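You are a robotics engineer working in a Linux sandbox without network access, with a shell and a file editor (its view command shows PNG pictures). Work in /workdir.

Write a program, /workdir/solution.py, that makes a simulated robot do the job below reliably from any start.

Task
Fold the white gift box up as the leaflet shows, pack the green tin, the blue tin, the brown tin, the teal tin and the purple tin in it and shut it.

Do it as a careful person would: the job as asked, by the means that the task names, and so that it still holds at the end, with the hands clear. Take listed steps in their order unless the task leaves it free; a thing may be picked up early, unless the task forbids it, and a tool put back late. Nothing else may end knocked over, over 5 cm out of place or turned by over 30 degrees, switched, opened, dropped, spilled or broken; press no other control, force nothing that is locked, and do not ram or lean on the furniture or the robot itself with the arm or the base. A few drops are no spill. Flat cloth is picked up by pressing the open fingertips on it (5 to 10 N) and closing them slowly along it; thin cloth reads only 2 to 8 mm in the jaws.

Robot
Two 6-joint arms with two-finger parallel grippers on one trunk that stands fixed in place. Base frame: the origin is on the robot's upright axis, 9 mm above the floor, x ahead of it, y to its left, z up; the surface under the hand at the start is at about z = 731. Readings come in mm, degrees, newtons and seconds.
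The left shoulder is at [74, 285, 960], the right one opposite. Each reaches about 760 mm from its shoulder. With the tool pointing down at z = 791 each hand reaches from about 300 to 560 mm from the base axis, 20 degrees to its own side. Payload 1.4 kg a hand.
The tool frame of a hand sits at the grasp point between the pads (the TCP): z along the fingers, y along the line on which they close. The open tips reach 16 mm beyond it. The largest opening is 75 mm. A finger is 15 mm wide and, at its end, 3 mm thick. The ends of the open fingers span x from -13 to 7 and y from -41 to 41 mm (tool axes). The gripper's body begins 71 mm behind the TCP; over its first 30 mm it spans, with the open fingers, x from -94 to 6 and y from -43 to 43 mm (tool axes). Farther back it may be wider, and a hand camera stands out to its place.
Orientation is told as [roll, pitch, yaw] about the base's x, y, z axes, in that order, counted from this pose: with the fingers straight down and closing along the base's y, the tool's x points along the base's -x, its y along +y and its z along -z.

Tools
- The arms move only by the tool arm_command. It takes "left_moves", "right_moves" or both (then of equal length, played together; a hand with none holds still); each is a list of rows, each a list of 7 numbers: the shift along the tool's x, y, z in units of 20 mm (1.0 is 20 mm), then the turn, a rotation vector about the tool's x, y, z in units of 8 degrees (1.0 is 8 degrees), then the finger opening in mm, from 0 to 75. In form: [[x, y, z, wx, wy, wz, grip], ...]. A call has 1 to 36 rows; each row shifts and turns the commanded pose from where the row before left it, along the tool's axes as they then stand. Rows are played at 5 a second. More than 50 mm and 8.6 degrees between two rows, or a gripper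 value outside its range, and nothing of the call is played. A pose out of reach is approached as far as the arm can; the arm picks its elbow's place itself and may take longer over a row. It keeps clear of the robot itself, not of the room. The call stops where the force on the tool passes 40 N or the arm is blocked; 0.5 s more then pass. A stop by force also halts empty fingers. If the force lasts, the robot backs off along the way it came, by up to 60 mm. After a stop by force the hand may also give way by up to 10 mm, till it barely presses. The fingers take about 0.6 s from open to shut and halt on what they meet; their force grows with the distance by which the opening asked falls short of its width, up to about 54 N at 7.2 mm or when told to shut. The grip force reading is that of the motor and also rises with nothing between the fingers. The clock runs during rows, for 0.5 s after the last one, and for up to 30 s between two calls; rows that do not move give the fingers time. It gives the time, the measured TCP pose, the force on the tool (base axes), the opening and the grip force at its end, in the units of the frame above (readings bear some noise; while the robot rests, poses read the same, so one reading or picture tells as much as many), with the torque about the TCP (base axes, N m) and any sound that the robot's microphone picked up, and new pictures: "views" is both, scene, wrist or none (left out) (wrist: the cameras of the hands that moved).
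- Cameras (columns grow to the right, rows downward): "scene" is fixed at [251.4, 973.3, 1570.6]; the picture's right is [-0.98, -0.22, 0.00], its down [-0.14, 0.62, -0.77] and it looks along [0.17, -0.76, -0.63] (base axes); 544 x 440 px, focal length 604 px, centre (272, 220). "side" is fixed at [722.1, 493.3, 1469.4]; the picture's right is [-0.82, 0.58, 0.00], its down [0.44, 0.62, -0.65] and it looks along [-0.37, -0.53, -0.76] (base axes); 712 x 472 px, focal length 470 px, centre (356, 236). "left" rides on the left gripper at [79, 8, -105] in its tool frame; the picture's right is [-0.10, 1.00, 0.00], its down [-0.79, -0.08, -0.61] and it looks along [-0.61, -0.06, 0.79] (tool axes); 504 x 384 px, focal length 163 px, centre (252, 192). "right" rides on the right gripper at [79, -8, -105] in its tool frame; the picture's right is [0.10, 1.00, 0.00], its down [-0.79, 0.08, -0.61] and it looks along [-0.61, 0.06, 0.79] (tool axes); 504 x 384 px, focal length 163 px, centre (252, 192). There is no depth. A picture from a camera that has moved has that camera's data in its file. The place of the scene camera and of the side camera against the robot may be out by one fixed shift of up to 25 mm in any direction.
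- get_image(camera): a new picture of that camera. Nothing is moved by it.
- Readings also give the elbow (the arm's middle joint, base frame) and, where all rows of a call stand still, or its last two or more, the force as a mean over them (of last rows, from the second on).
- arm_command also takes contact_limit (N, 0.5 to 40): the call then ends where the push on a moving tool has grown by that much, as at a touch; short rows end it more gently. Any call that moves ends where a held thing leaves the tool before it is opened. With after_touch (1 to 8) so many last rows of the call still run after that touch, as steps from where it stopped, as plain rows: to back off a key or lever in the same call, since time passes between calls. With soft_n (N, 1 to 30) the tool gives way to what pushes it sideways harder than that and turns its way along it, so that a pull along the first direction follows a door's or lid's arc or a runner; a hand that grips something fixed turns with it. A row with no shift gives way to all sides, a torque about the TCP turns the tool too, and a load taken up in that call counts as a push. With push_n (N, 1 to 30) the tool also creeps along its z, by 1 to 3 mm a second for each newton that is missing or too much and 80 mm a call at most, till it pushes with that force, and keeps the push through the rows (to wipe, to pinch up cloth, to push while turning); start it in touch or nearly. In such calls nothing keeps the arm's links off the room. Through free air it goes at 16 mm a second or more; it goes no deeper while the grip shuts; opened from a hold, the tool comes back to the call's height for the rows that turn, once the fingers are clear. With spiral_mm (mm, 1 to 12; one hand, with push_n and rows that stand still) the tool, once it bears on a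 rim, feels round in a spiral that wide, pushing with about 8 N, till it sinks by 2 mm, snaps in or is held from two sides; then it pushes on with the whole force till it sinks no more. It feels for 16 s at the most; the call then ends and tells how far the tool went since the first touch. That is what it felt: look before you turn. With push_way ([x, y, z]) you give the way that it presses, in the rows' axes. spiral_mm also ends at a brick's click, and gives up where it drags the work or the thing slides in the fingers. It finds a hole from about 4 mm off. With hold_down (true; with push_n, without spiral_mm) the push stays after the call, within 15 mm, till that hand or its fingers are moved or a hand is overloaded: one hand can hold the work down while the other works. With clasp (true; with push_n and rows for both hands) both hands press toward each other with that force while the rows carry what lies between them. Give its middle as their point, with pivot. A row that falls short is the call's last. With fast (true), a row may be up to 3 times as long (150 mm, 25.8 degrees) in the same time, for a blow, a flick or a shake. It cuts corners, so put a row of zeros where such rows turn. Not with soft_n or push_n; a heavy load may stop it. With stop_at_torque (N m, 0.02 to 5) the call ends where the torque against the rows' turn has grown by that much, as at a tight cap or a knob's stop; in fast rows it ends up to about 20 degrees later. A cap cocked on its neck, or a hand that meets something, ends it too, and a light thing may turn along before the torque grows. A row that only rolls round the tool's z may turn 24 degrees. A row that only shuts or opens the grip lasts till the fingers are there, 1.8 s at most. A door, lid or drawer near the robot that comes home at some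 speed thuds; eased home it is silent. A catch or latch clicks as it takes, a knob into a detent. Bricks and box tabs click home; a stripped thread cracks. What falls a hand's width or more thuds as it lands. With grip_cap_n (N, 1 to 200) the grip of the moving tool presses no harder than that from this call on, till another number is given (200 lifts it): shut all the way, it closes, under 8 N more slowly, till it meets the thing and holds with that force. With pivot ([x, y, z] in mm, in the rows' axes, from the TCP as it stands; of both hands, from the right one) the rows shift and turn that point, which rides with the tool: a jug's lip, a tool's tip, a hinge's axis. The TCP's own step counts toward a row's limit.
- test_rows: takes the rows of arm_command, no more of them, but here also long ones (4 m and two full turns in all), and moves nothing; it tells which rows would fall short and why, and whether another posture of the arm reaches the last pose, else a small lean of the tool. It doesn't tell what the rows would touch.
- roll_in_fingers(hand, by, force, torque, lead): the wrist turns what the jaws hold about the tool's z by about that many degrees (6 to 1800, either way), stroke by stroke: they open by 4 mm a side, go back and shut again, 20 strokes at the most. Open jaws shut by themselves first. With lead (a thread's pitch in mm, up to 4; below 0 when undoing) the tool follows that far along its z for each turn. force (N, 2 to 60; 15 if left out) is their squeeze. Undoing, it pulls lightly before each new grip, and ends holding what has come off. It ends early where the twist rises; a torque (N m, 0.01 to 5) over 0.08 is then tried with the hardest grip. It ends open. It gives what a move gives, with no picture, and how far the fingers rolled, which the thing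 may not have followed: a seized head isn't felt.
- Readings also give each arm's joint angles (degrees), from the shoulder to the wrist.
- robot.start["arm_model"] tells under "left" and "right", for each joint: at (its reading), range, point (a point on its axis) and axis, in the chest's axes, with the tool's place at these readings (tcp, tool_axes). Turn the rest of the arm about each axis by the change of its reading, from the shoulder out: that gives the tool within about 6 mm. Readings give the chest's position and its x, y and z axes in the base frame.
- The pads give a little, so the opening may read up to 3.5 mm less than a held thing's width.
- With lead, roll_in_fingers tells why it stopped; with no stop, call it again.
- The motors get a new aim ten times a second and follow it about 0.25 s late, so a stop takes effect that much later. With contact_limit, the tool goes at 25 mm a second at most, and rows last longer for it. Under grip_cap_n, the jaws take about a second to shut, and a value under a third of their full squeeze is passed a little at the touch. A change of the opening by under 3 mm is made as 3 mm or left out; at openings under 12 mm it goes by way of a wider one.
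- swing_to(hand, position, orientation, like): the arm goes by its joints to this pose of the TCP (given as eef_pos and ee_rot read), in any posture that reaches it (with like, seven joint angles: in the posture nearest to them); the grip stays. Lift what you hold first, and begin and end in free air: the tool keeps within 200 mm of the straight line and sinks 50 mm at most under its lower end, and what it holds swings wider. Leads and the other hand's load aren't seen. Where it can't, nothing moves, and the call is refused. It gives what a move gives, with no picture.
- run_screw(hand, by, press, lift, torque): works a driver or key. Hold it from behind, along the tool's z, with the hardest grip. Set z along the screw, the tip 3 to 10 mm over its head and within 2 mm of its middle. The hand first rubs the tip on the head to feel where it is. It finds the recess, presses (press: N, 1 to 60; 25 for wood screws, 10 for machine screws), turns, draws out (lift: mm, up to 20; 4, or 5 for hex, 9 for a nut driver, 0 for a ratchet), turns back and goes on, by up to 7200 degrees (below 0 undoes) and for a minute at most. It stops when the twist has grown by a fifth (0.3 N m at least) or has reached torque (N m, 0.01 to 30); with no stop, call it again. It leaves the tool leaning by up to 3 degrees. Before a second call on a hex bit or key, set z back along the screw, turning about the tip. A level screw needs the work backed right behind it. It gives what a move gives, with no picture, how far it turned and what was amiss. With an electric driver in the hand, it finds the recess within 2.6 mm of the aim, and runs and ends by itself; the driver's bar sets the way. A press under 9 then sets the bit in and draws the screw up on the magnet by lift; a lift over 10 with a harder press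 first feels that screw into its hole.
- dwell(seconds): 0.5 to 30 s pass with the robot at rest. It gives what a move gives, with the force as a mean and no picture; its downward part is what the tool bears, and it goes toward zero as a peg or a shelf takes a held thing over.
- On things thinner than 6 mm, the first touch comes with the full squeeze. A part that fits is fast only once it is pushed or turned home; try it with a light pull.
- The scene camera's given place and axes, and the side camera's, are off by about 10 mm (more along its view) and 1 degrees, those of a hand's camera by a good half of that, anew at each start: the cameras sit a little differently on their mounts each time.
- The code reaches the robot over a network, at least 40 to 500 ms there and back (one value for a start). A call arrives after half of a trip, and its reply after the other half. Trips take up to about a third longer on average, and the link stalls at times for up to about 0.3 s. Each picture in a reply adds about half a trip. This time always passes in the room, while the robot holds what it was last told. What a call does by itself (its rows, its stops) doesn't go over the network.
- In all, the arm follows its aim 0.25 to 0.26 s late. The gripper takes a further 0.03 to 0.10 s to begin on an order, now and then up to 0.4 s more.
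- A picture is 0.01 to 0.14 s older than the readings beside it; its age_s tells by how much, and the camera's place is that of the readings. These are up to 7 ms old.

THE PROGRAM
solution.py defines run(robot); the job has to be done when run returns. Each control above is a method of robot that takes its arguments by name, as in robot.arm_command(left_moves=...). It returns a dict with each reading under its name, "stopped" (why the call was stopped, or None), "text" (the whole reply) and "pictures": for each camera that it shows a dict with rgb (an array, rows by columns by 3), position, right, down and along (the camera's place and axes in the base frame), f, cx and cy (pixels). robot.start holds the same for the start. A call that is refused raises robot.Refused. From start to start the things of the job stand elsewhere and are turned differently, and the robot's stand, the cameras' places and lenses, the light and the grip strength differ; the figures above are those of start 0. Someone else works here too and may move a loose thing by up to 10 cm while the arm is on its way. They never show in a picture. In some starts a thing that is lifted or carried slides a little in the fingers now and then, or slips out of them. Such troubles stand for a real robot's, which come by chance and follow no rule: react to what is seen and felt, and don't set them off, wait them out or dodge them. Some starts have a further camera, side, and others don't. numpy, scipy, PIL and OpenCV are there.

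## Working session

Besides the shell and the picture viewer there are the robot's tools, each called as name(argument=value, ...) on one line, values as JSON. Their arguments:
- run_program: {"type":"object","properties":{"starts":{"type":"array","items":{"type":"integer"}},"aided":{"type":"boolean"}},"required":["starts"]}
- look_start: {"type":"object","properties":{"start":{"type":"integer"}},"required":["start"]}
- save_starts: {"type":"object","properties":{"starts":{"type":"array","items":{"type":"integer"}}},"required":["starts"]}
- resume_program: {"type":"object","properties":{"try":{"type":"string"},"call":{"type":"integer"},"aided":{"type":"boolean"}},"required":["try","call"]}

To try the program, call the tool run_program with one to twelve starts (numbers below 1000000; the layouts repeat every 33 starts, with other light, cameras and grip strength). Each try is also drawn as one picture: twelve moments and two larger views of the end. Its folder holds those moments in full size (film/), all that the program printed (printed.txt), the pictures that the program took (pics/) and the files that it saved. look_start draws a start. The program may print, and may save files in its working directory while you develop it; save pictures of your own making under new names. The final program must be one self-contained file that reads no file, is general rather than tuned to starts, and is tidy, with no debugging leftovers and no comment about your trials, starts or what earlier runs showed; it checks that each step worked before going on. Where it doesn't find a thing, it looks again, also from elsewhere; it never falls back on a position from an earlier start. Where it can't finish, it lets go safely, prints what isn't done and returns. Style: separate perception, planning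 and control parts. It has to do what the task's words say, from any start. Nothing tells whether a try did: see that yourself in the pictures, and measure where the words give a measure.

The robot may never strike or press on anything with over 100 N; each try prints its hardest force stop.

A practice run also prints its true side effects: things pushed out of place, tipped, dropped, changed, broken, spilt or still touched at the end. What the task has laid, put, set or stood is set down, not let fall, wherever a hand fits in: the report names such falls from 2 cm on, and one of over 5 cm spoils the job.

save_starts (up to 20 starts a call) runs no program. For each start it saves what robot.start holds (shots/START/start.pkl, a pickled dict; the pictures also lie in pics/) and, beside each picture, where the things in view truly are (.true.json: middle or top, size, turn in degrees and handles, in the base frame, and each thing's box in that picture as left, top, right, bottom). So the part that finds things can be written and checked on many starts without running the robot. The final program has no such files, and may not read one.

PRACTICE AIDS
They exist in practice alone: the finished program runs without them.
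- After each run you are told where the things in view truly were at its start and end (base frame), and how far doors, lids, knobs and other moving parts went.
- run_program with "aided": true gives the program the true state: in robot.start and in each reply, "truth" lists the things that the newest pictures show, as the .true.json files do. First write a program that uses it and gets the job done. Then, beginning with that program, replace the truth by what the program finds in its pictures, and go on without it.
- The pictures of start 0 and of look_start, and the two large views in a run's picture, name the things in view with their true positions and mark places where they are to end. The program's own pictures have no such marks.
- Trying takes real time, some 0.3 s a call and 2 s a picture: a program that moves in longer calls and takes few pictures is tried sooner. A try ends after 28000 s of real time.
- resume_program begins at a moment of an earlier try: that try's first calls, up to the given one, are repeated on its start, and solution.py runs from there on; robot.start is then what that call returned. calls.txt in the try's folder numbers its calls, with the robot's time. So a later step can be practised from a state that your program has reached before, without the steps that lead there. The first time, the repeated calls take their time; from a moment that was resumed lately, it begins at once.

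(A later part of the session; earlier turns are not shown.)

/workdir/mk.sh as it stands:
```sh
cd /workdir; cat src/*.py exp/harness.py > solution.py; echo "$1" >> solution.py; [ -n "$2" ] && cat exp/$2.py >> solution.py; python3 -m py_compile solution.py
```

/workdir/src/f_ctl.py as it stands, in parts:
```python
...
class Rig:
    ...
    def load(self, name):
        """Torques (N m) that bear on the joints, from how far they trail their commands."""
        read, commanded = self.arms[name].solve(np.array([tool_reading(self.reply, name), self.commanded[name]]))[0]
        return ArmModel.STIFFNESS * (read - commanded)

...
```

run_program(starts=[232,235,238,241,244,247,250,253,257,260])

```text
start 232: the program ran to its end; ended at 1731 s after 915 calls; force stops 2, the hardest at 45 N; side effects: none; picture: runs/120_start232/film.png
truly, at the start (base frame, mm): white gift box middle [359.0, 98.0, 737.0], turned -25.0 degrees; tin middle [361.0, -276.0, 749.0], turned -158.0 degrees; white gift box inside top [360.0, 100.0, 739.0], turned -25.0 degrees; tin middle [504.0, -196.0, 749.0], turned -7.0 degrees; tin middle [434.0, -183.0, 749.0], turned 6.0 degrees; tin middle [253.0, -122.0, 749.0], turned -104.0 degrees; tin middle [656.0, -226.0, 749.0], turned -135.0 degrees; white gift box left front ear middle [206.0, 38.0, 737.0], turned to -0.0 degrees (shut 90.0, open 0.0); white gift box front wall middle [309.0, -8.0, 737.0], turned to -0.0 degrees (shut 90.0, open 0.0); white gift box wall top middle [298.0, -31.0, 737.0], turned to 0.0 degrees (shut 90.0, open 0.0); white gift box left side middle [257.0, 147.0, 737.0], turned to 0.0 degrees (shut 90.0, open 0.0); white gift box inner wall middle [287.0, -53.0, 737.0], turned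 to 0.0 degrees (shut 90.0, open 0.0); white gift box right front ear middle [410.0, -59.0, 737.0], turned to 0.0 degrees (shut 90.0, open 0.0); driftwood stick middle [391.0, -461.0, 744.0], turned -91.0 degrees; white gift box right side middle [462.0, 50.0, 737.0], turned to 0.0 degrees (shut 90.0, open 0.0); driftwood stick middle [271.0, -465.0, 744.0], turned -96.0 degrees
truly, at the end (base frame, mm): drag knob middle [296.0, 530.0, 745.0], turned -93.0 degrees; driftwood stick middle [271.0, -465.0, 744.0], turned -96.0 degrees; driftwood stick middle [330.0, -483.0, 744.0], turned -95.0 degrees; driftwood stick middle [391.0, -461.0, 744.0], turned -91.0 degrees; driftwood stick middle [449.0, -499.0, 744.0], turned -99.0 degrees; new spool middle [405.0, 519.0, 756.0], turned -179.0 degrees; driftwood stick middle [510.0, -482.0, 744.0], turned -92.0 degrees; stone tree base middle [386.0, -666.0, 865.0], turned -93.0 degrees; white gift box wall top middle [412.0, -75.0, 781.0], turned to 80.9 degrees (shut 90.0, open 0.0); white gift box front wall middle [412.0, -78.0, 759.0], turned to 89.4 degrees (shut 90.0, open 0.0); corroded spool middle [526.0, 518.0, 756.0], turned 177.0 degrees; white gift box inner wall middle [412.0, -71.0, 760.0], turned to 98.0 degrees (shut 90.0, open 0.0)
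truly, parts that move: white gift box left front ear turns from 90 (shut) to 0 (open) degrees: -0 at the start, -7.4 to 145.1 on the way, 89.5 at the end; white gift box front wall turns from 90 (shut) to 0 (open) degrees: -0 at the start, -0.1 to 90.8 on the way, 89.4 at the end; white gift box wall top turns from 90 (shut) to 0 (open) degrees: 0 at the start, -0.1 to 122.3 on the way, 80.9 at the end; white gift box left side turns from 90 (shut) to 0 (open) degrees: 0 at the start, 0 to 137.9 on the way, 89.3 at the end; white gift box inner wall turns from 90 (shut) to 0 (open) degrees: 0 at the start, 0 to 104.8 on the way, 98 at the end; white gift box right front ear turns from 90 (shut) to 0 (open) degrees: 0 at the start, -4.7 to 135.4 on the way, 89.5 at the end; white gift box right side turns from 90 (shut) to 0 (open) degrees: 0 at the start, 0 to 136.6 on the way, 89.3 at the end; white gift box back wall turns from 90 (shut) to 0 (open) degrees: 0 at the start, 0 to 90.6 on the way, 89.4 at the end
loosening side+: stopped in row 29 (right hand): the force on the tool passed its limit at 40 N (the readings are from after the stop); the commanded pose is now the measured one
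raising the front wall: stopped in row 4 (right hand): the force on the tool passed its limit at 45 N (the readings are from after the stop); the commanded pose is now the measured one

start 235: the program ran to its end; ended at 2041 s after 1125 calls; force stops 1, the hardest at 40 N; side effects: none; picture: runs/120_start235/film.png
truly, at the start (base frame, mm): white gift box middle [376.0, 1.0, 733.0], turned 25.0 degrees; tin middle [236.0, -230.0, 745.0], turned -25.0 degrees; white gift box inside top [375.0, 3.0, 735.0], turned 25.0 degrees; tin middle [363.0, -233.0, 745.0], turned 151.0 degrees; tin middle [501.0, -232.0, 745.0], turned -25.0 degrees; tin middle [664.0, -98.0, 745.0], turned -91.0 degrees; tin middle [592.0, -115.0, 745.0], turned -100.0 degrees; white gift box left back ear middle [223.0, 59.0, 733.0], turned to 0.0 degrees (shut 90.0, open 0.0); white gift box left side middle [273.0, -47.0, 733.0], turned to 0.0 degrees (shut 90.0, open 0.0); white gift box back wall middle [325.0, 108.0, 733.0], turned to -0.0 degrees (shut 90.0, open 0.0); driftwood stick middle [307.0, -381.0, 740.0], turned -96.0 degrees; white gift box left lid wing middle [182.0, 169.0, 733.0], turned to 0.0 degrees (shut 90.0, open 0.0); driftwood stick middle [366.0, -399.0, 740.0], turned -95.0 degrees; white gift box lid middle [276.0, 210.0, 733.0], turned to 0.0 degrees (shut 90.0, open 0.0); driftwood stick middle [427.0, -377.0, 740.0], turned -91.0 degrees; white gift box left front ear middle [325.0, -156.0, 733.0], turned to 0.0 degrees (shut 90.0, open 0.0)
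truly, at the end (base frame, mm): driftwood stick middle [307.0, -381.0, 740.0], turned -96.0 degrees; driftwood stick middle [366.0, -399.0, 740.0], turned -95.0 degrees; driftwood stick middle [427.0, -377.0, 740.0], turned -91.0 degrees; drag knob middle [330.0, 614.0, 741.0], turned -93.0 degrees; driftwood stick middle [485.0, -415.0, 740.0], turned -99.0 degrees; new spool middle [430.0, 609.0, 752.0], turned 177.0 degrees; stone tree base middle [422.0, -582.0, 861.0], turned -93.0 degrees; driftwood stick middle [546.0, -398.0, 740.0], turned -92.0 degrees; white gift box wall top middle [392.0, -57.0, 776.0], turned to 87.2 degrees (shut 90.0, open 0.0); white gift box front wall middle [393.0, -60.0, 755.0], turned to 89.3 degrees (shut 90.0, open 0.0); white gift box inner wall middle [392.0, -53.0, 755.0], turned to 91.9 degrees (shut 90.0, open 0.0); corroded spool middle [560.0, 602.0, 752.0], turned 177.0 degrees
truly, parts that move: white gift box left back ear turns from 90 (shut) to 0 (open) degrees: 0 at the start, -6.3 to 136 on the way, 89.4 at the end; white gift box left side turns from 90 (shut) to 0 (open) degrees: 0 at the start, 0 to 137.4 on the way, 91.1 at the end; white gift box back wall turns from 90 (shut) to 0 (open) degrees: -0 at the start, -0.4 to 90.6 on the way, 88 at the end; white gift box left lid wing turns from 90 (shut) to 0 (open) degrees: 0 at the start, 0 to 156.7 on the way, 93.5 at the end; white gift box lid turns from 90 (shut) to 0 (open) degrees: 0 at the start, -0.2 to 94 on the way, 94 at the end; white gift box left front ear turns from 90 (shut) to 0 (open) degrees: 0 at the start, -6.3 to 138.2 on the way, 89.6 at the end; white gift box lid flap turns from 90 (shut) to 0 (open) degrees: 0 at the start, -15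 to 133.1 on the way, 85.8 at the end; white gift box right lid wing turns from 90 (shut) to 0 (open) degrees: 0 at the start, 0 to 154.4 on the way, 92.2 at the end
raising the back wall: stopped in row 14 (left hand): the force on the tool passed its limit at 40 N (the readings are from after the stop); the commanded pose is now the measured one
raising the back wall: stopped in row 7 (right hand): the arm was blocked (hand on something outside); the commanded pose is now the measured one

start 238: the program ran to its end; ended at 2114 s after 1092 calls; force stops 0; side effects: none; picture: runs/120_start238/film.png
truly, at the start (base frame, mm): white gift box middle [283.0, 291.0, 745.0], turned 39.0 degrees; tin middle [454.0, 31.0, 757.0], turned -42.0 degrees; white gift box inside top [282.0, 293.0, 747.0], turned 39.0 degrees; tin middle [514.0, 105.0, 757.0], turned -102.0 degrees; tin middle [548.0, 229.0, 757.0], turned 88.0 degrees; tin middle [673.0, 274.0, 757.0], turned 92.0 degrees; tin middle [654.0, 425.0, 757.0], turned 179.0 degrees; white gift box left front ear middle [270.0, 127.0, 745.0], turned to 0.0 degrees (shut 90.0, open 0.0); white gift box inner wall middle [388.0, 161.0, 745.0], turned to 0.0 degrees (shut 90.0, open 0.0); white gift box right side middle [372.0, 362.0, 745.0], turned to 0.0 degrees (shut 90.0, open 0.0); white gift box wall top middle [373.0, 180.0, 745.0], turned to 0.0 degrees (shut 90.0, open 0.0); white gift box front wall middle [357.0, 199.0, 745.0], turned to -0.0 degrees (shut 90.0, open 0.0); white gift box back wall middle [209.0, 384.0, 745.0], turned to -0.0 degrees (shut 90.0, open 0.0); white gift box right front ear middle [447.0, 268.0, 745.0], turned to 0.0 degrees (shut 90.0, open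 0.0); white gift box left side middle [195.0, 221.0, 745.0], turned to 0.0 degrees (shut 90.0, open 0.0); white gift box right back ear middle [298.0, 454.0, 745.0], turned to 0.0 degrees (shut 90.0, open 0.0)
truly, at the end (base frame, mm): leaflet middle [436.0, 632.0, 876.0], turned -40.0 degrees; white gift box back wall middle [402.0, 206.0, 767.0], turned to 87.6 degrees (shut 90.0, open 0.0); white gift box lid middle [425.0, 119.0, 785.0], turned to 94.5 degrees (shut 90.0, open 0.0); white gift box left lid wing middle [342.0, 94.0, 768.0], turned to 92.3 degrees (shut 90.0, open 0.0); white gift box left side middle [338.0, 88.0, 767.0], turned to 89.5 degrees (shut 90.0, open 0.0); white gift box right lid wing middle [509.0, 139.0, 768.0], turned to 91.9 degrees (shut 90.0, open 0.0); white gift box right side middle [516.0, 136.0, 767.0], turned to 89.4 degrees (shut 90.0, open 0.0)
truly, parts that move: white gift box left front ear turns from 90 (shut) to 0 (open) degrees: 0 at the start, -5.8 to 137.4 on the way, 89.7 at the end; white gift box inner wall turns from 90 (shut) to 0 (open) degrees: 0 at the start, -0.3 to 109.9 on the way, 98 at the end; white gift box right side turns from 90 (shut) to 0 (open) degrees: 0 at the start, 0 to 136.7 on the way, 89.4 at the end; white gift box wall top turns from 90 (shut) to 0 (open) degrees: 0 at the start, -0.2 to 116.9 on the way, 81 at the end; white gift box front wall turns from 90 (shut) to 0 (open) degrees: -0 at the start, -0.1 to 90.6 on the way, 89.4 at the end; white gift box back wall turns from 90 (shut) to 0 (open) degrees: -0 at the start, -0.1 to 90.6 on the way, 87.6 at the end; white gift box right front ear turns from 90 (shut) to 0 (open) degrees: 0 at the start, -3.4 to 139.7 on the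 way, 89.5 at the end; white gift box left side turns from 90 (shut) to 0 (open) degrees: 0 at the start, 0 to 137.2 on the way, 89.5 at the end

start 241: the program ran to its end; ended at 1633 s after 938 calls; force stops 0; side effects: none; picture: runs/120_start241/film.png
truly, at the start (base frame, mm): white gift box middle [461.0, 123.0, 751.0], turned 27.0 degrees; tin middle [315.0, -189.0, 763.0], turned 72.0 degrees; white gift box inside top [460.0, 124.0, 753.0], turned 27.0 degrees; tin middle [347.0, -70.0, 763.0], turned 105.0 degrees; tin middle [550.0, -112.0, 763.0], turned -8.0 degrees; tin middle [627.0, -91.0, 763.0], turned -99.0 degrees; tin middle [710.0, -118.0, 763.0], turned 30.0 degrees; white gift box left side middle [361.0, 71.0, 751.0], turned to 0.0 degrees (shut 90.0, open 0.0); white gift box left back ear middle [307.0, 175.0, 751.0], turned to 0.0 degrees (shut 90.0, open 0.0); driftwood stick middle [385.0, -311.0, 758.0], turned -91.0 degrees; white gift box back wall middle [407.0, 228.0, 751.0], turned to -0.0 degrees (shut 90.0, open 0.0); white gift box left front ear middle [416.0, -36.0, 751.0], turned to -0.0 degrees (shut 90.0, open 0.0); driftwood stick middle [445.0, -324.0, 758.0], turned -90.0 degrees; white gift box left lid wing middle [261.0, 283.0, 751.0], turned to 0.0 degrees (shut 90.0, open 0.0); driftwood stick middle [504.0, -297.0, 758.0], turned -86.0 degrees; white gift box front wall middle [515.0, 18.0, 751.0], turned to -0.0 degrees (shut 90.0, open 0.0)
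truly, at the end (base frame, mm): white gift box middle [416.0, 22.0, 751.0], turned 3.0 degrees; driftwood stick middle [385.0, -311.0, 758.0], turned -91.0 degrees; driftwood stick middle [445.0, -324.0, 758.0], turned -90.0 degrees; driftwood stick middle [504.0, -297.0, 758.0], turned -86.0 degrees; stone tree base middle [516.0, -501.0, 879.0], turned -88.0 degrees; driftwood stick middle [565.0, -330.0, 758.0], turned -94.0 degrees; corroded spool middle [556.0, 691.0, 770.0], turned -178.0 degrees; leaflet middle [716.0, 298.0, 882.0], turned -84.0 degrees; white gift box wall top middle [420.0, -71.0, 795.0], turned to 81.0 degrees (shut 90.0, open 0.0); driftwood stick middle [625.0, -307.0, 758.0], turned -87.0 degrees; white gift box front wall middle [421.0, -74.0, 773.0], turned to 89.4 degrees (shut 90.0, open 0.0); white gift box inner wall middle [420.0, -67.0, 774.0], turned to 98.0 degrees (shut 90.0, open 0.0); white gift box back wall middle [411.0, 120.0, 773.0], turned to 87.3 degrees (shut 90.0, open 0.0); driftwood stick middle [571.0, -654.0, 758.0], turned -83.0 degrees
truly, parts that move: white gift box left side turns from 90 (shut) to 0 (open) degrees: 0 at the start, 0 to 136.9 on the way, 89.5 at the end; white gift box left back ear turns from 90 (shut) to 0 (open) degrees: 0 at the start, -1.2 to 136.2 on the way, 89.3 at the end; white gift box back wall turns from 90 (shut) to 0 (open) degrees: -0 at the start, -0 to 90.6 on the way, 87.3 at the end; white gift box left front ear turns from 90 (shut) to 0 (open) degrees: -0 at the start, -5.3 to 140.1 on the way, 89.5 at the end; white gift box left lid wing turns from 90 (shut) to 0 (open) degrees: 0 at the start, 0 to 155.3 on the way, 92 at the end; white gift box front wall turns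 from 90 (shut) to 0 (open) degrees: -0 at the start, -0.2 to 90.8 on the way, 89.4 at the end; white gift box lid turns from 90 (shut) to 0 (open) degrees: 0 at the start, -1.5 to 94.8 on the way, 94.8 at the end; white gift box right lid wing turns from 90 (shut) to 0 (open) degrees: 0 at the start, 0 to 155.2 on the way, 92.1 at the end

start 244: the program ran to its end; ended at 1914 s after 1008 calls; force stops 1, the hardest at 40 N; side effects: none; picture: runs/120_start244/film.png
truly, at the start (base frame, mm): white gift box middle [396.0, 85.0, 741.0], turned 10.0 degrees; tin middle [497.0, -228.0, 752.0], turned 92.0 degrees; white gift box inside top [396.0, 87.0, 742.0], turned 10.0 degrees; tin middle [368.0, -167.0, 752.0], turned 95.0 degrees; tin middle [617.0, -100.0, 752.0], turned 101.0 degrees; tin middle [593.0, -221.0, 752.0], turned 12.0 degrees; tin middle [479.0, -140.0, 752.0], turned -96.0 degrees; white gift box left side middle [285.0, 66.0, 741.0], turned to 0.0 degrees (shut 90.0, open 0.0); white gift box left front ear middle [305.0, -52.0, 741.0], turned to 0.0 degrees (shut 90.0, open 0.0); driftwood stick middle [253.0, -344.0, 748.0], turned -105.0 degrees; driftwood stick middle [373.0, -360.0, 748.0], turned -100.0 degrees; driftwood stick middle [309.0, -372.0, 748.0], turned -104.0 degrees; white gift box left back ear middle [265.0, 182.0, 741.0], turned to 0.0 degrees (shut 90.0, open 0.0); white gift box front wall middle [416.0, -31.0, 741.0], turned to -0.0 degrees (shut 90.0, open 0.0); white gift box wall top middle [421.0, -56.0, 741.0], turned to 0.0 degrees (shut 90.0, open 0.0); white gift box inner wall middle [425.0, -80.0, 741.0], turned to 0.0 degrees (shut 90.0, open 0.0)
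truly, at the end (base frame, mm): white gift box middle [409.0, 28.0, 741.0], turned 3.0 degrees; driftwood stick middle [309.0, -372.0, 748.0], turned -104.0 degrees; driftwood stick middle [373.0, -360.0, 748.0], turned -100.0 degrees; driftwood stick middle [253.0, -344.0, 748.0], turned -105.0 degrees; driftwood stick middle [424.0, -407.0, 748.0], turned -108.0 degrees; driftwood stick middle [487.0, -401.0, 748.0], turned -101.0 degrees; stone tree base middle [334.0, -562.0, 869.0], turned -102.0 degrees; drag knob middle [442.0, 633.0, 749.0], turned -102.0 degrees; white gift box wall top middle [414.0, -65.0, 784.0], turned to 81.5 degrees (shut 90.0, open 0.0); leaflet middle [591.0, -618.0, 872.0], turned -102.0 degrees; white gift box front wall middle [414.0, -69.0, 762.0], turned to 89.4 degrees (shut 90.0, open 0.0); new spool middle [539.0, 612.0, 759.0], turned 168.0 degrees; white gift box inner wall middle [413.0, -62.0, 764.0], turned to 97.5 degrees (shut 90.0, open 0.0); driftwood stick middle [349.0, -724.0, 748.0], turned -97.0 degrees; driftwood stick middle [411.0, -747.0, 748.0], turned -99.0 degrees
truly, parts that move: white gift box left side turns from 90 (shut) to 0 (open) degrees: 0 at the start, 0 to 136.8 on the way, 89.4 at the end; white gift box left front ear turns from 90 (shut) to 0 (open) degrees: 0 at the start, -5 to 139.4 on the way, 89.5 at the end; white gift box left back ear turns from 90 (shut) to 0 (open) degrees: 0 at the start, -5 to 138.9 on the way, 89.4 at the end; white gift box front wall turns from 90 (shut) to 0 (open) degrees: -0 at the start, -0.7 to 90.6 on the way, 89.4 at the end; white gift box wall top turns from 90 (shut) to 0 (open) degrees: 0 at the start, -0.1 to 122 on the way, 81.5 at the end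; white gift box inner wall turns from 90 (shut) to 0 (open) degrees: 0 at the start, 0 to 109.2 on the way, 97.5 at the end; white gift box lid turns from 90 (shut) to 0 (open) degrees: 0 at the start, -0.2 to 94.2 on the way, 94.2 at the end; white gift box back wall turns from 90 (shut) to 0 (open) degrees: -0 at the start, -0.1 to 90.6 on the way, 87.8 at the end
raising the front wall: stopped in row 9 (left hand): the force on the tool passed its limit at 40 N (the readings are from after the stop); the commanded pose is now the measured one

start 247: the program ran to its end; ended at 2018 s after 964 calls; force stops 0; side effects: none; picture: runs/120_start247/film.png
truly, at the start (base frame, mm): white gift box middle [502.0, -14.0, 737.0], turned 19.0 degrees; tin middle [344.0, -284.0, 749.0], turned 140.0 degrees; white gift box inside top [502.0, -13.0, 739.0], turned 19.0 degrees; tin middle [357.0, -185.0, 749.0], turned 140.0 degrees; tin middle [595.0, -255.0, 749.0], turned -98.0 degrees; tin middle [758.0, -302.0, 749.0], turned -60.0 degrees; tin middle [759.0, -172.0, 749.0], turned -73.0 degrees; white gift box left back ear middle [358.0, 61.0, 737.0], turned to 0.0 degrees (shut 90.0, open 0.0); white gift box left lid wing middle [330.0, 175.0, 737.0], turned to 0.0 degrees (shut 90.0, open 0.0); driftwood stick middle [367.0, -452.0, 744.0], turned -99.0 degrees; white gift box back wall middle [465.0, 98.0, 737.0], turned to -0.0 degrees (shut 90.0, open 0.0); white gift box left side middle [395.0, -50.0, 737.0], turned to 0.0 degrees (shut 90.0, open 0.0); driftwood stick middle [424.0, -473.0, 744.0], turned -98.0 degrees; white gift box lid middle [429.0, 205.0, 737.0], turned to 0.0 degrees (shut 90.0, open 0.0); driftwood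 stick middle [487.0, -455.0, 744.0], turned -94.0 degrees; white gift box left front ear middle [433.0, -164.0, 737.0], turned to -0.0 degrees (shut 90.0, open 0.0)
truly, at the end (base frame, mm): driftwood stick middle [367.0, -452.0, 744.0], turned -99.0 degrees; driftwood stick middle [424.0, -473.0, 744.0], turned -98.0 degrees; driftwood stick middle [487.0, -455.0, 744.0], turned -94.0 degrees; drag knob middle [449.0, 540.0, 745.0], turned -96.0 degrees; driftwood stick middle [543.0, -496.0, 744.0], turned -102.0 degrees; white gift box wall top middle [409.0, -73.0, 781.0], turned to 81.6 degrees (shut 90.0, open 0.0); driftwood stick middle [605.0, -482.0, 744.0], turned -95.0 degrees; stone tree base middle [470.0, -659.0, 865.0], turned -96.0 degrees; white gift box front wall middle [409.0, -76.0, 759.0], turned to 89.4 degrees (shut 90.0, open 0.0); white gift box inner wall middle [409.0, -69.0, 760.0], turned to 97.4 degrees (shut 90.0, open 0.0); new spool middle [549.0, 530.0, 756.0], turned 174.0 degrees
truly, parts that move: white gift box left back ear turns from 90 (shut) to 0 (open) degrees: 0 at the start, -5.7 to 137.3 on the way, 89.3 at the end; white gift box left lid wing turns from 90 (shut) to 0 (open) degrees: 0 at the start, 0 to 154.9 on the way, 91.7 at the end; white gift box back wall turns from 90 (shut) to 0 (open) degrees: -0 at the start, -0 to 90.6 on the way, 87.4 at the end; white gift box left side turns from 90 (shut) to 0 (open) degrees: 0 at the start, 0 to 137.1 on the way, 89.5 at the end; white gift box lid turns from 90 (shut) to 0 (open) degrees: 0 at the start, -1.6 to 94.7 on the way, 94.7 at the end; white gift box left front ear turns from 90 (shut) to 0 (open) degrees: -0 at the start, -5.8 to 138.2 on the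 way, 89.5 at the end; white gift box right lid wing turns from 90 (shut) to 0 (open) degrees: 0 at the start, 0 to 156.6 on the way, 92.9 at the end; white gift box lid flap turns from 90 (shut) to 0 (open) degrees: 0 at the start, -14.6 to 133.4 on the way, 85 at the end
folding front ear+: the two hands can't get there together

start 250: the program ran to its end; ended at 2137 s after 1023 calls; force stops 1, the hardest at 40 N; side effects: none; picture: runs/120_start250/film.png
truly, at the start (base frame, mm): white gift box middle [509.0, -41.0, 746.0], turned 22.0 degrees; tin middle [351.0, -211.0, 758.0], turned -85.0 degrees; white gift box inside top [509.0, -39.0, 748.0], turned 22.0 degrees; tin middle [477.0, -361.0, 758.0], turned -11.0 degrees; tin middle [459.0, -263.0, 758.0], turned -31.0 degrees; tin middle [617.0, -304.0, 758.0], turned 158.0 degrees; tin middle [708.0, -220.0, 758.0], turned 79.0 degrees; white gift box left back ear middle [360.0, 25.0, 746.0], turned to 0.0 degrees (shut 90.0, open 0.0); white gift box left lid wing middle [325.0, 137.0, 746.0], turned to 0.0 degrees (shut 90.0, open 0.0); white gift box left side middle [404.0, -84.0, 746.0], turned to 0.0 degrees (shut 90.0, open 0.0); white gift box back wall middle [465.0, 69.0, 746.0], turned to -0.0 degrees (shut 90.0, open 0.0); white gift box left front ear middle [450.0, -195.0, 746.0], turned to 0.0 degrees (shut 90.0, open 0.0); white gift box lid middle [422.0, 173.0, 746.0], turned to 0.0 degrees (shut 90.0, open 0.0); white gift box lid flap middle [381.0, 274.0, 746.0], turned to 0.0 degrees (shut 90.0, open 0.0); driftwood stick middle [346.0, -506.0, 753.0], turned -102.0 degrees; white gift box front wall middle [554.0, -151.0, 746.0], turned to 0.0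 degrees (shut 90.0, open 0.0)
truly, at the end (base frame, mm): white gift box inside top [416.0, 18.0, 748.0], turned 4.0 degrees; driftwood stick middle [346.0, -506.0, 753.0], turned -102.0 degrees; driftwood stick middle [402.0, -530.0, 753.0], turned -101.0 degrees; drag knob middle [482.0, 480.0, 754.0], turned -99.0 degrees; driftwood stick middle [466.0, -515.0, 753.0], turned -97.0 degrees; new spool middle [581.0, 464.0, 765.0], turned 171.0 degrees; driftwood stick middle [519.0, -559.0, 753.0], turned -105.0 degrees; white gift box wall top middle [423.0, -77.0, 790.0], turned to 80.9 degrees (shut 90.0, open 0.0); white gift box front wall middle [423.0, -81.0, 768.0], turned to 89.4 degrees (shut 90.0, open 0.0); white gift box inner wall middle [422.0, -73.0, 769.0], turned to 98.0 degrees (shut 90.0, open 0.0); driftwood stick middle [581.0, -549.0, 753.0], turned -98.0 degrees; white gift box back wall middle [409.0, 114.0, 768.0], turned to 87.2 degrees (shut 90.0, open 0.0); stone tree base middle [437.0, -718.0, 874.0], turned -99.0 degrees; white gift box left side middle [325.0, 10.0, 768.0], turned to 89.8 degrees (shut 90.0, open 0.0)
truly, parts that move: white gift box left back ear turns from 90 (shut) to 0 (open) degrees: 0 at the start, -5.7 to 141.1 on the way, 89.3 at the end; white gift box left lid wing turns from 90 (shut) to 0 (open) degrees: 0 at the start, 0 to 154.6 on the way, 91.9 at the end; white gift box left side turns from 90 (shut) to 0 (open) degrees: 0 at the start, 0 to 137.1 on the way, 89.8 at the end; white gift box back wall turns from 90 (shut) to 0 (open) degrees: -0 at the start, -0 to 90.6 on the way, 87.2 at the end; white gift box left front ear turns from 90 (shut) to 0 (open) degrees: 0 at the start, -5.7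 to 135.1 on the way, 89.5 at the end; white gift box lid turns from 90 (shut) to 0 (open) degrees: 0 at the start, -1.6 to 94.9 on the way, 94.8 at the end; white gift box lid flap turns from 90 (shut) to 0 (open) degrees: 0 at the start, -14.3 to 133.6 on the way, 84.8 at the end; white gift box front wall turns from 90 (shut) to 0 (open) degrees: 0 at the start, -0.1 to 91.2 on the way, 89.4 at the end
rolling the front wall over: stopped in row 8 (right hand): the force on the tool passed its limit at 40 N (the readings are from after the stop); the commanded pose is now the measured one

start 253: the program ran to its end; ended at 1781 s after 877 calls; force stops 0; side effects: none; picture: runs/120_start253/film.png
truly, at the start (base frame, mm): white gift box middle [322.0, 139.0, 736.0], turned 1.0 degrees; tin middle [240.0, -118.0, 747.0], turned -93.0 degrees; white gift box inside top [322.0, 141.0, 737.0], turned 1.0 degrees; tin middle [351.0, -114.0, 747.0], turned -90.0 degrees; tin middle [485.0, -83.0, 747.0], turned -74.0 degrees; tin middle [601.0, -118.0, 747.0], turned 95.0 degrees; tin middle [555.0, 6.0, 747.0], turned 65.0 degrees; driftwood stick middle [338.0, -321.0, 743.0], turned -88.0 degrees; driftwood stick middle [457.0, -300.0, 743.0], turned -83.0 degrees; driftwood stick middle [399.0, -331.0, 743.0], turned -87.0 degrees; white gift box inner wall middle [324.0, -29.0, 736.0], turned to 0.0 degrees (shut 90.0, open 0.0); white gift box front wall middle [324.0, 21.0, 736.0], turned to -0.0 degrees (shut 90.0, open 0.0); white gift box wall top middle [324.0, -4.0, 736.0], turned to 0.0 degrees (shut 90.0, open 0.0); white gift box left side middle [209.0, 138.0, 736.0], turned to 0.0 degrees (shut 90.0, open 0.0);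 white gift box right side middle [436.0, 140.0, 736.0], turned to 0.0 degrees (shut 90.0, open 0.0); white gift box left front ear middle [211.0, 17.0, 736.0], turned to 0.0 degrees (shut 90.0, open 0.0)
truly, at the end (base frame, mm): driftwood stick middle [338.0, -321.0, 743.0], turned -88.0 degrees; driftwood stick middle [399.0, -331.0, 743.0], turned -87.0 degrees; driftwood stick middle [457.0, -300.0, 743.0], turned -83.0 degrees; stone tree base middle [480.0, -504.0, 864.0], turned -85.0 degrees; driftwood stick middle [519.0, -330.0, 743.0], turned -91.0 degrees; white gift box back wall middle [400.0, 124.0, 758.0], turned to 87.4 degrees (shut 90.0, open 0.0); leaflet middle [661.0, 329.0, 867.0], turned -84.0 degrees; driftwood stick middle [577.0, -305.0, 743.0], turned -84.0 degrees; white gift box lid middle [409.0, 34.0, 777.0], turned to 94.0 degrees (shut 90.0, open 0.0); white gift box wall top middle [418.0, -66.0, 780.0], turned to 81.0 degrees (shut 90.0, open 0.0); white gift box front wall middle [419.0, -69.0, 758.0], turned to 89.4 degrees (shut 90.0, open 0.0); white gift box inner wall middle [418.0, -62.0, 759.0], turned to 97.9 degrees (shut 90.0, open 0.0); white gift box left lid wing middle [323.0, 23.0, 760.0], turned to 91.2 degrees (shut 90.0, open 0.0); white gift box right side middle [501.0, 36.0, 758.0], turned to 89.4 degrees (shut 90.0, open 0.0); white gift box left side middle [318.0, 18.0, 758.0], turned to 89.4 degrees (shut 90.0, open 0.0); new spool middle [325.0, 677.0, 754.0], turned -175.0 degrees
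truly, parts that move: white gift box inner wall turns from 90 (shut) to 0 (open) degrees: 0 at the start, -0.1 to 104.5 on the way, 97.9 at the end; white gift box front wall turns from 90 (shut) to 0 (open) degrees: -0 at the start, -0 to 90.7 on the way, 89.4 at the end; white gift box wall top turns from 90 (shut) to 0 (open) degrees: 0 at the start, -0.1 to 110.1 on the way, 81 at the end; white gift box left side turns from 90 (shut) to 0 (open) degrees: 0 at the start, 0 to 135 on the way, 89.4 at the end; white gift box right side turns from 90 (shut) to 0 (open) degrees: 0 at the start, 0 to 137.4 on the way, 89.4 at the end; white gift box left front ear turns from 90 (shut) to 0 (open) degrees: 0 at the start, -1.5 to 137.4 on the way, 89.5 at the end; white gift box lid turns from 90 (shut) to 0 (open) degrees: 0 at the start, -0.2 to 94 on the way, 94 at the end; white gift box back wall turns from 90 (shut) to 0 (open) degrees: -0 at the start, -0.2 to 90.6 on the way, 87.4 at the end

start 257: the program ran to its end; ended at 1416 s after 859 calls; force stops 0; side effects: none; picture: runs/120_start257/film.png
truly, at the start (base frame, mm): white gift box middle [373.0, 61.0, 746.0], turned 10.0 degrees; tin middle [285.0, -208.0, 757.0], turned 159.0 degrees; white gift box inside top [373.0, 63.0, 747.0], turned 10.0 degrees; tin middle [234.0, -116.0, 757.0], turned -103.0 degrees; tin middle [514.0, -149.0, 757.0], turned -46.0 degrees; tin middle [666.0, -208.0, 757.0], turned 101.0 degrees; tin middle [622.0, -65.0, 757.0], turned -108.0 degrees; white gift box lid flap middle [315.0, 396.0, 746.0], turned to 0.0 degrees (shut 90.0, open 0.0); corroded spool middle [387.0, 641.0, 764.0], turned -169.0 degrees; new spool middle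 [260.0, 616.0, 764.0], turned -169.0 degrees; white gift box right lid wing middle [435.0, 310.0, 746.0], turned to 0.0 degrees (shut 90.0, open 0.0); white gift box lid middle [334.0, 289.0, 746.0], turned to 0.0 degrees (shut 90.0, open 0.0); white gift box left front ear middle [282.0, -76.0, 746.0], turned to 0.0 degrees (shut 90.0, open 0.0); drag knob middle [162.0, 597.0, 754.0], turned -79.0 degrees; white gift box inner wall middle [402.0, -104.0, 746.0], turned to 0.0 degrees (shut 90.0, open 0.0); white gift box wall top middle [398.0, -80.0, 746.0], turned to 0.0 degrees (shut 90.0, open 0.0)
truly, at the end (base frame, mm): white gift box middle [394.0, 21.0, 746.0], turned -1.0 degrees; driftwood stick middle [375.0, -375.0, 753.0], turned -82.0 degrees; new spool middle [260.0, 616.0, 764.0], turned -169.0 degrees; driftwood stick middle [436.0, -379.0, 753.0], turned -81.0 degrees; corroded spool middle [387.0, 641.0, 764.0], turned -169.0 degrees; white gift box wall top middle [392.0, -72.0, 789.0], turned to 82.1 degrees (shut 90.0, open 0.0); driftwood stick middle [491.0, -343.0, 753.0], turned -77.0 degrees; drag knob middle [162.0, 597.0, 754.0], turned -79.0 degrees; white gift box front wall middle [392.0, -75.0, 767.0], turned to 89.4 degrees (shut 90.0, open 0.0); white gift box inner wall middle [392.0, -68.0, 769.0], turned to 96.8 degrees (shut 90.0, open 0.0); leaflet middle [626.0, 257.0, 877.0], turned -73.0 degrees; white gift box back wall middle [396.0, 119.0, 767.0], turned to 87.7 degrees (shut 90.0, open 0.0); driftwood stick middle [556.0, -366.0, 753.0], turned -85.0 degrees; white gift box left side middle [302.0, 23.0, 767.0], turned to 89.5 degrees (shut 90.0, open 0.0); white gift box lid middle [394.0, 28.0, 785.0], turned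 to 94.4 degrees (shut 90.0, open 0.0); driftwood stick middle [611.0, -335.0, 753.0], turned -78.0 degrees
truly, parts that move: white gift box lid flap turns from 90 (shut) to 0 (open) degrees: 0 at the start, -14.7 to 133 on the way, 85.4 at the end; white gift box right lid wing turns from 90 (shut) to 0 (open) degrees: 0 at the start, 0 to 153.4 on the way, 91 at the end; white gift box lid turns from 90 (shut) to 0 (open) degrees: 0 at the start, -1.4 to 94.4 on the way, 94.4 at the end; white gift box left front ear turns from 90 (shut) to 0 (open) degrees: 0 at the start, -6.2 to 138.1 on the way, 89.5 at the end; white gift box inner wall turns from 90 (shut) to 0 (open) degrees: 0 at the start, -0.2 to 104.5 on the way, 96.8 at the end; white gift box wall top turns from 90 (shut) to 0 (open) degrees: 0 at the start, 0 to 124.5 on the way, 82.1 at the end; white gift box left lid wing turns from 90 (shut) to 0 (open) degrees: 0 at the start, 0 to 156.3 on the way, 92.5 at the end; white gift box back wall turns from 90 (shut) to 0 (open) degrees: -0 at the start, -0 to 90.6 on the way, 87.7 at the end

start 260: the program ran to its end; ended at 1555 s after 891 calls; force stops 0; side effects: none; picture: runs/120_start260/film.png
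truly, at the start (base frame, mm): white gift box middle [452.0, 29.0, 750.0], turned 8.0 degrees; tin middle [433.0, -254.0, 761.0], turned 133.0 degrees; white gift box inside top [452.0, 31.0, 751.0], turned 8.0 degrees; tin middle [315.0, -244.0, 761.0], turned 53.0 degrees; tin middle [532.0, -213.0, 761.0], turned -79.0 degrees; tin middle [749.0, -161.0, 761.0], turned -82.0 degrees; tin middle [617.0, -150.0, 761.0], turned -54.0 degrees; white gift box left side middle [340.0, 14.0, 750.0], turned to 0.0 degrees (shut 90.0, open 0.0); white gift box left back ear middle [324.0, 130.0, 750.0], turned to 0.0 degrees (shut 90.0, open 0.0); white gift box left front ear middle [357.0, -106.0, 750.0], turned to -0.0 degrees (shut 90.0, open 0.0); white gift box inner wall middle [475.0, -137.0, 750.0], turned to 0.0 degrees (shut 90.0, open 0.0); white gift box wall top middle [472.0, -112.0, 750.0], turned to 0.0 degrees (shut 90.0, open 0.0); white gift box front wall middle [469.0, -88.0, 750.0], turned to -0.0 degrees (shut 90.0, open 0.0); driftwood stick middle [397.0, -400.0, 757.0], turned -89.0 degrees; white gift box back wall middle [436.0, 147.0, 750.0], turned to -0.0 degrees (shut 90.0, open 0.0); white gift box left lid wing middle [317.0, 247.0, 750.0], turned to 0.0 degrees (shut 90.0, open 0.0)
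truly, at the end (base frame, mm): drag knob middle [305.0, 591.0, 758.0], turned -86.0 degrees; new spool middle [405.0, 598.0, 768.0], turned -176.0 degrees; driftwood stick middle [397.0, -400.0, 757.0], turned -89.0 degrees; corroded spool middle [535.0, 607.0, 768.0], turned -176.0 degrees; white gift box back wall middle [406.0, 125.0, 771.0], turned to 87.9 degrees (shut 90.0, open 0.0); driftwood stick middle [457.0, -411.0, 757.0], turned -88.0 degrees; stone tree base middle [534.0, -586.0, 878.0], turned -86.0 degrees; driftwood stick middle [516.0, -382.0, 757.0], turned -84.0 degrees; white gift box lid middle [409.0, 34.0, 789.0], turned to 94.2 degrees (shut 90.0, open 0.0); white gift box left lid wing middle [323.0, 29.0, 773.0], turned to 93.2 degrees (shut 90.0, open 0.0)
truly, parts that move: white gift box left side turns from 90 (shut) to 0 (open) degrees: 0 at the start, 0 to 137.2 on the way, 89.6 at the end; white gift box left back ear turns from 90 (shut) to 0 (open) degrees: 0 at the start, -6 to 138.5 on the way, 89.4 at the end; white gift box left front ear turns from 90 (shut) to 0 (open) degrees: -0 at the start, -6 to 139.6 on the way, 89.5 at the end; white gift box inner wall turns from 90 (shut) to 0 (open) degrees: 0 at the start, 0 to 105.8 on the way, 98.2 at the end; white gift box wall top turns from 90 (shut) to 0 (open) degrees: 0 at the start, -0.1 to 113.9 on the way, 80.7 at the end; white gift box front wall turns from 90 (shut) to 0 (open) degrees: -0 at the start, -0.2 to 90.8 on the way, 89.4 at the end; white gift box back wall turns from 90 (shut) to 0 (open) degrees: -0 at the start, -0 to 90.6 on the way, 87.9 at the end; white gift box left lid wing turns from 90 (shut) to 0 (open) degrees: 0 at the start, -0.6 to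 156.7 on the way, 93.2 at the end
```

```bash
cd /workdir && ls runs/120_start232 runs/120_start232/film && ls runs/120_start232/pics | tail -12 && ls runs/120_start232/pics | wc -l && cp solution.py final_120.py
```

```text
runs/120_start232:
calls.txt
film
film.png
pics
printed.txt
solution.py

runs/120_start232/film:
00_0s.png
01_91s.png
02_142s.png
03_295s.png
04_539s.png
05_701s.png
06_815s.png
07_1024s.png
08_1235s.png
09_1431s.png
10_1575s.png
11_1731s.png
929_left.json
929_left.png
934_right.json
934_right.png
963_scene.json
963_scene.png
964_right.json
964_right.png
965_left.json
965_left.png
966_side.json
966_side.png
336
```

View /workdir/runs/120_start232/film.png

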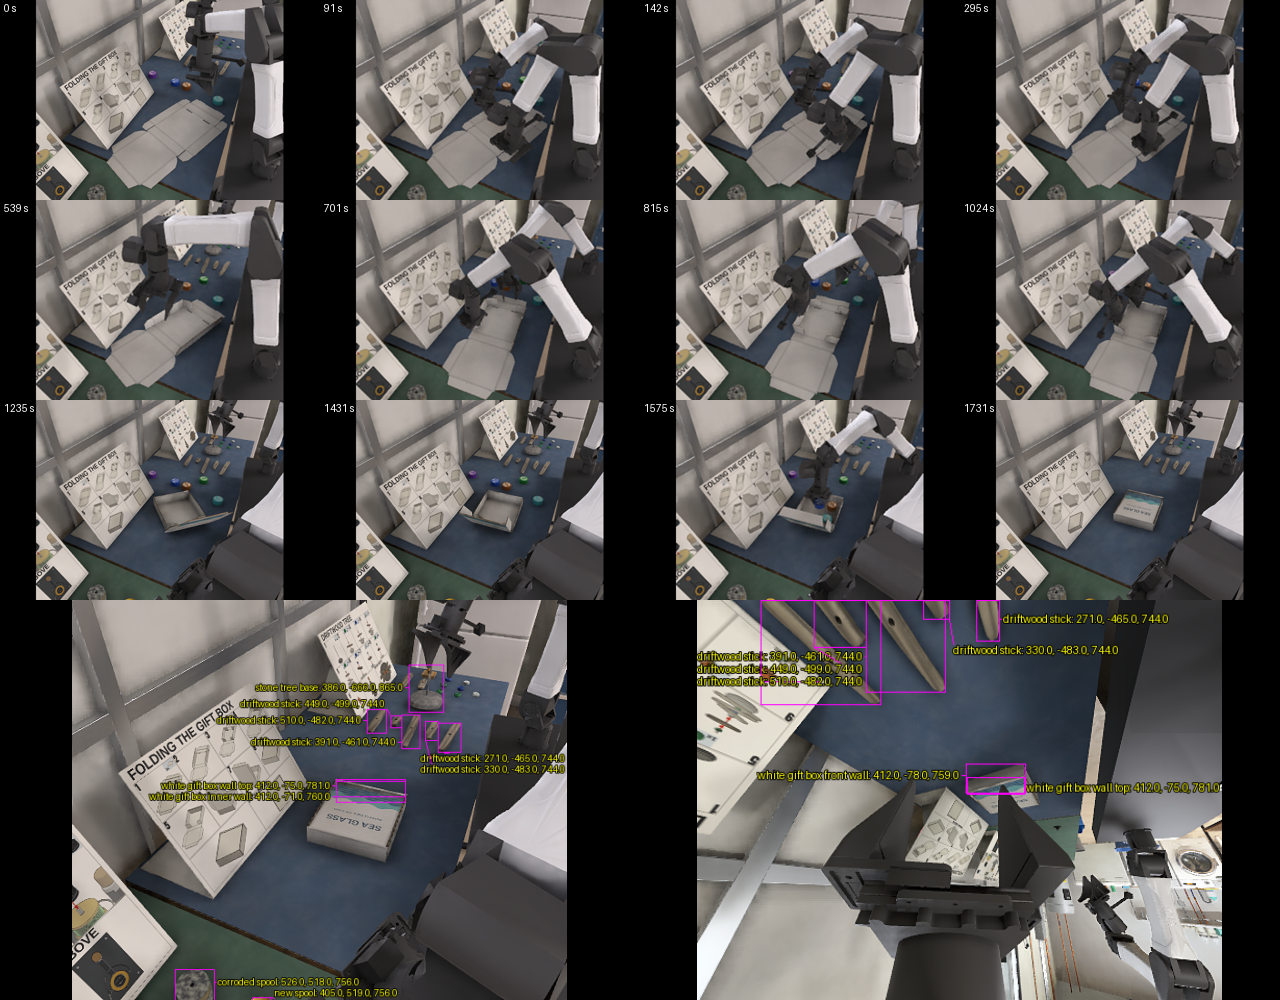

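```bash
cd /workdir && cat > endv.py <<'EOF'
import sys,glob,json,os,re,numpy as np,cv2
rows=[]
for d in sorted(glob.glob(f'runs/{sys.argv[1]}*')):
    cam='side' if glob.glob(d+'/pics/*_side.png') else 'scene'
    fs=sorted(glob.glob(d+f'/pics/*_{cam}.png'),key=lambda f:int(os.path.basename(f).split('_')[0]))
    ims=[]
    for f in fs[-2:]:
        j=json.load(open(f[:-4]+'.json'));im=cv2.imread(f)
        if not ims and 0: print(j)
        ims.append((im,j))
    out=[]
    for im,j in ims:
        P=np.array([410,40,770.])-np.array(j['position']);r,dn,a=[np.array(j[k]) for k in('right','down','along')]
        z=P@a;u=j['cx']+j['f']*(P@r)/z;v=j['cy']+j['f']*(P@dn)/z;s=j['f']*230/z
        M=np.array([[150/s,0,150-u*150/s],[0,150/s,150-v*150/s]]);c=cv2.warpAffine(im,M,(300,300),flags=cv2.INTER_CUBIC)
        cv2.putText(c,d[5:],(3,14),0,.5,(0,255,255),1);out.append(c)
    rows.append(np.hstack(out))
while len(rows)%3: rows.append(0*rows[0])
cv2.imwrite('v/m.png',np.vstack([np.hstack(rows[i:i+3]) for i in range(0,len(rows),3)]))
EOF
cat runs/120_start232/pics/966_side.json; python3 endv.py 120
```

```text
{"position": [565.3, 1798.0, 2122.6], "right": [-0.9946, 0.1042, 0.0], "down": [0.0626, 0.5979, -0.7991], "along": [-0.0832, -0.7948, -0.6011], "f": 648.4, "cx": 356.0, "cy": 236.0, "age_s": 0.031}
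```

View /workdir/v/m.png

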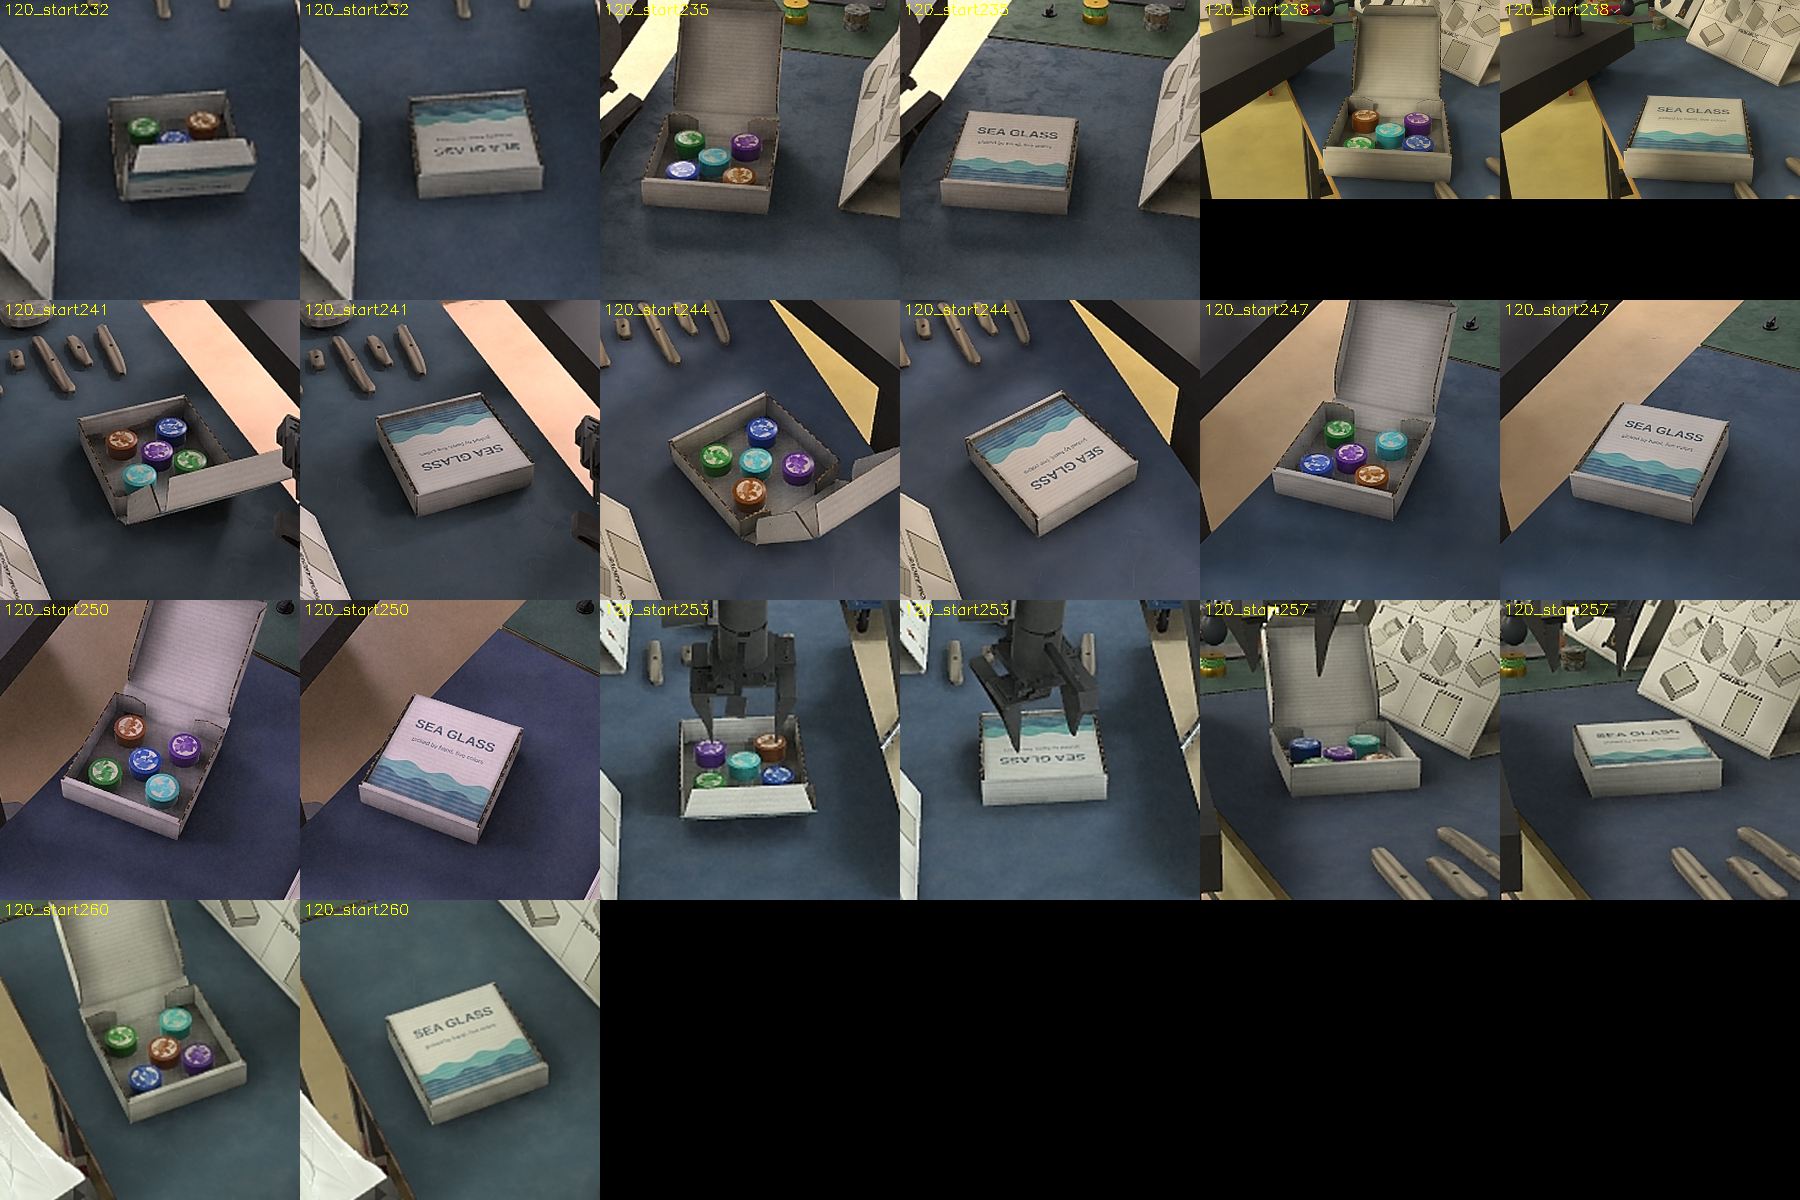

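```bash
cd /workdir && cp -r src src_bak_120 && ./mk.sh "" && tail -3 solution.py | cut -c1-100
```

```text
    j=jobs[0];import resource;print(f'END {time.time()-t:.0f}s {resource.getrusage(0).ru_maxrss//102
    pickle.dump(j.spy.calls,open('calls.pkl','wb'));pickle.dump((dict(j.spy.start),j.shots),open('vi
```

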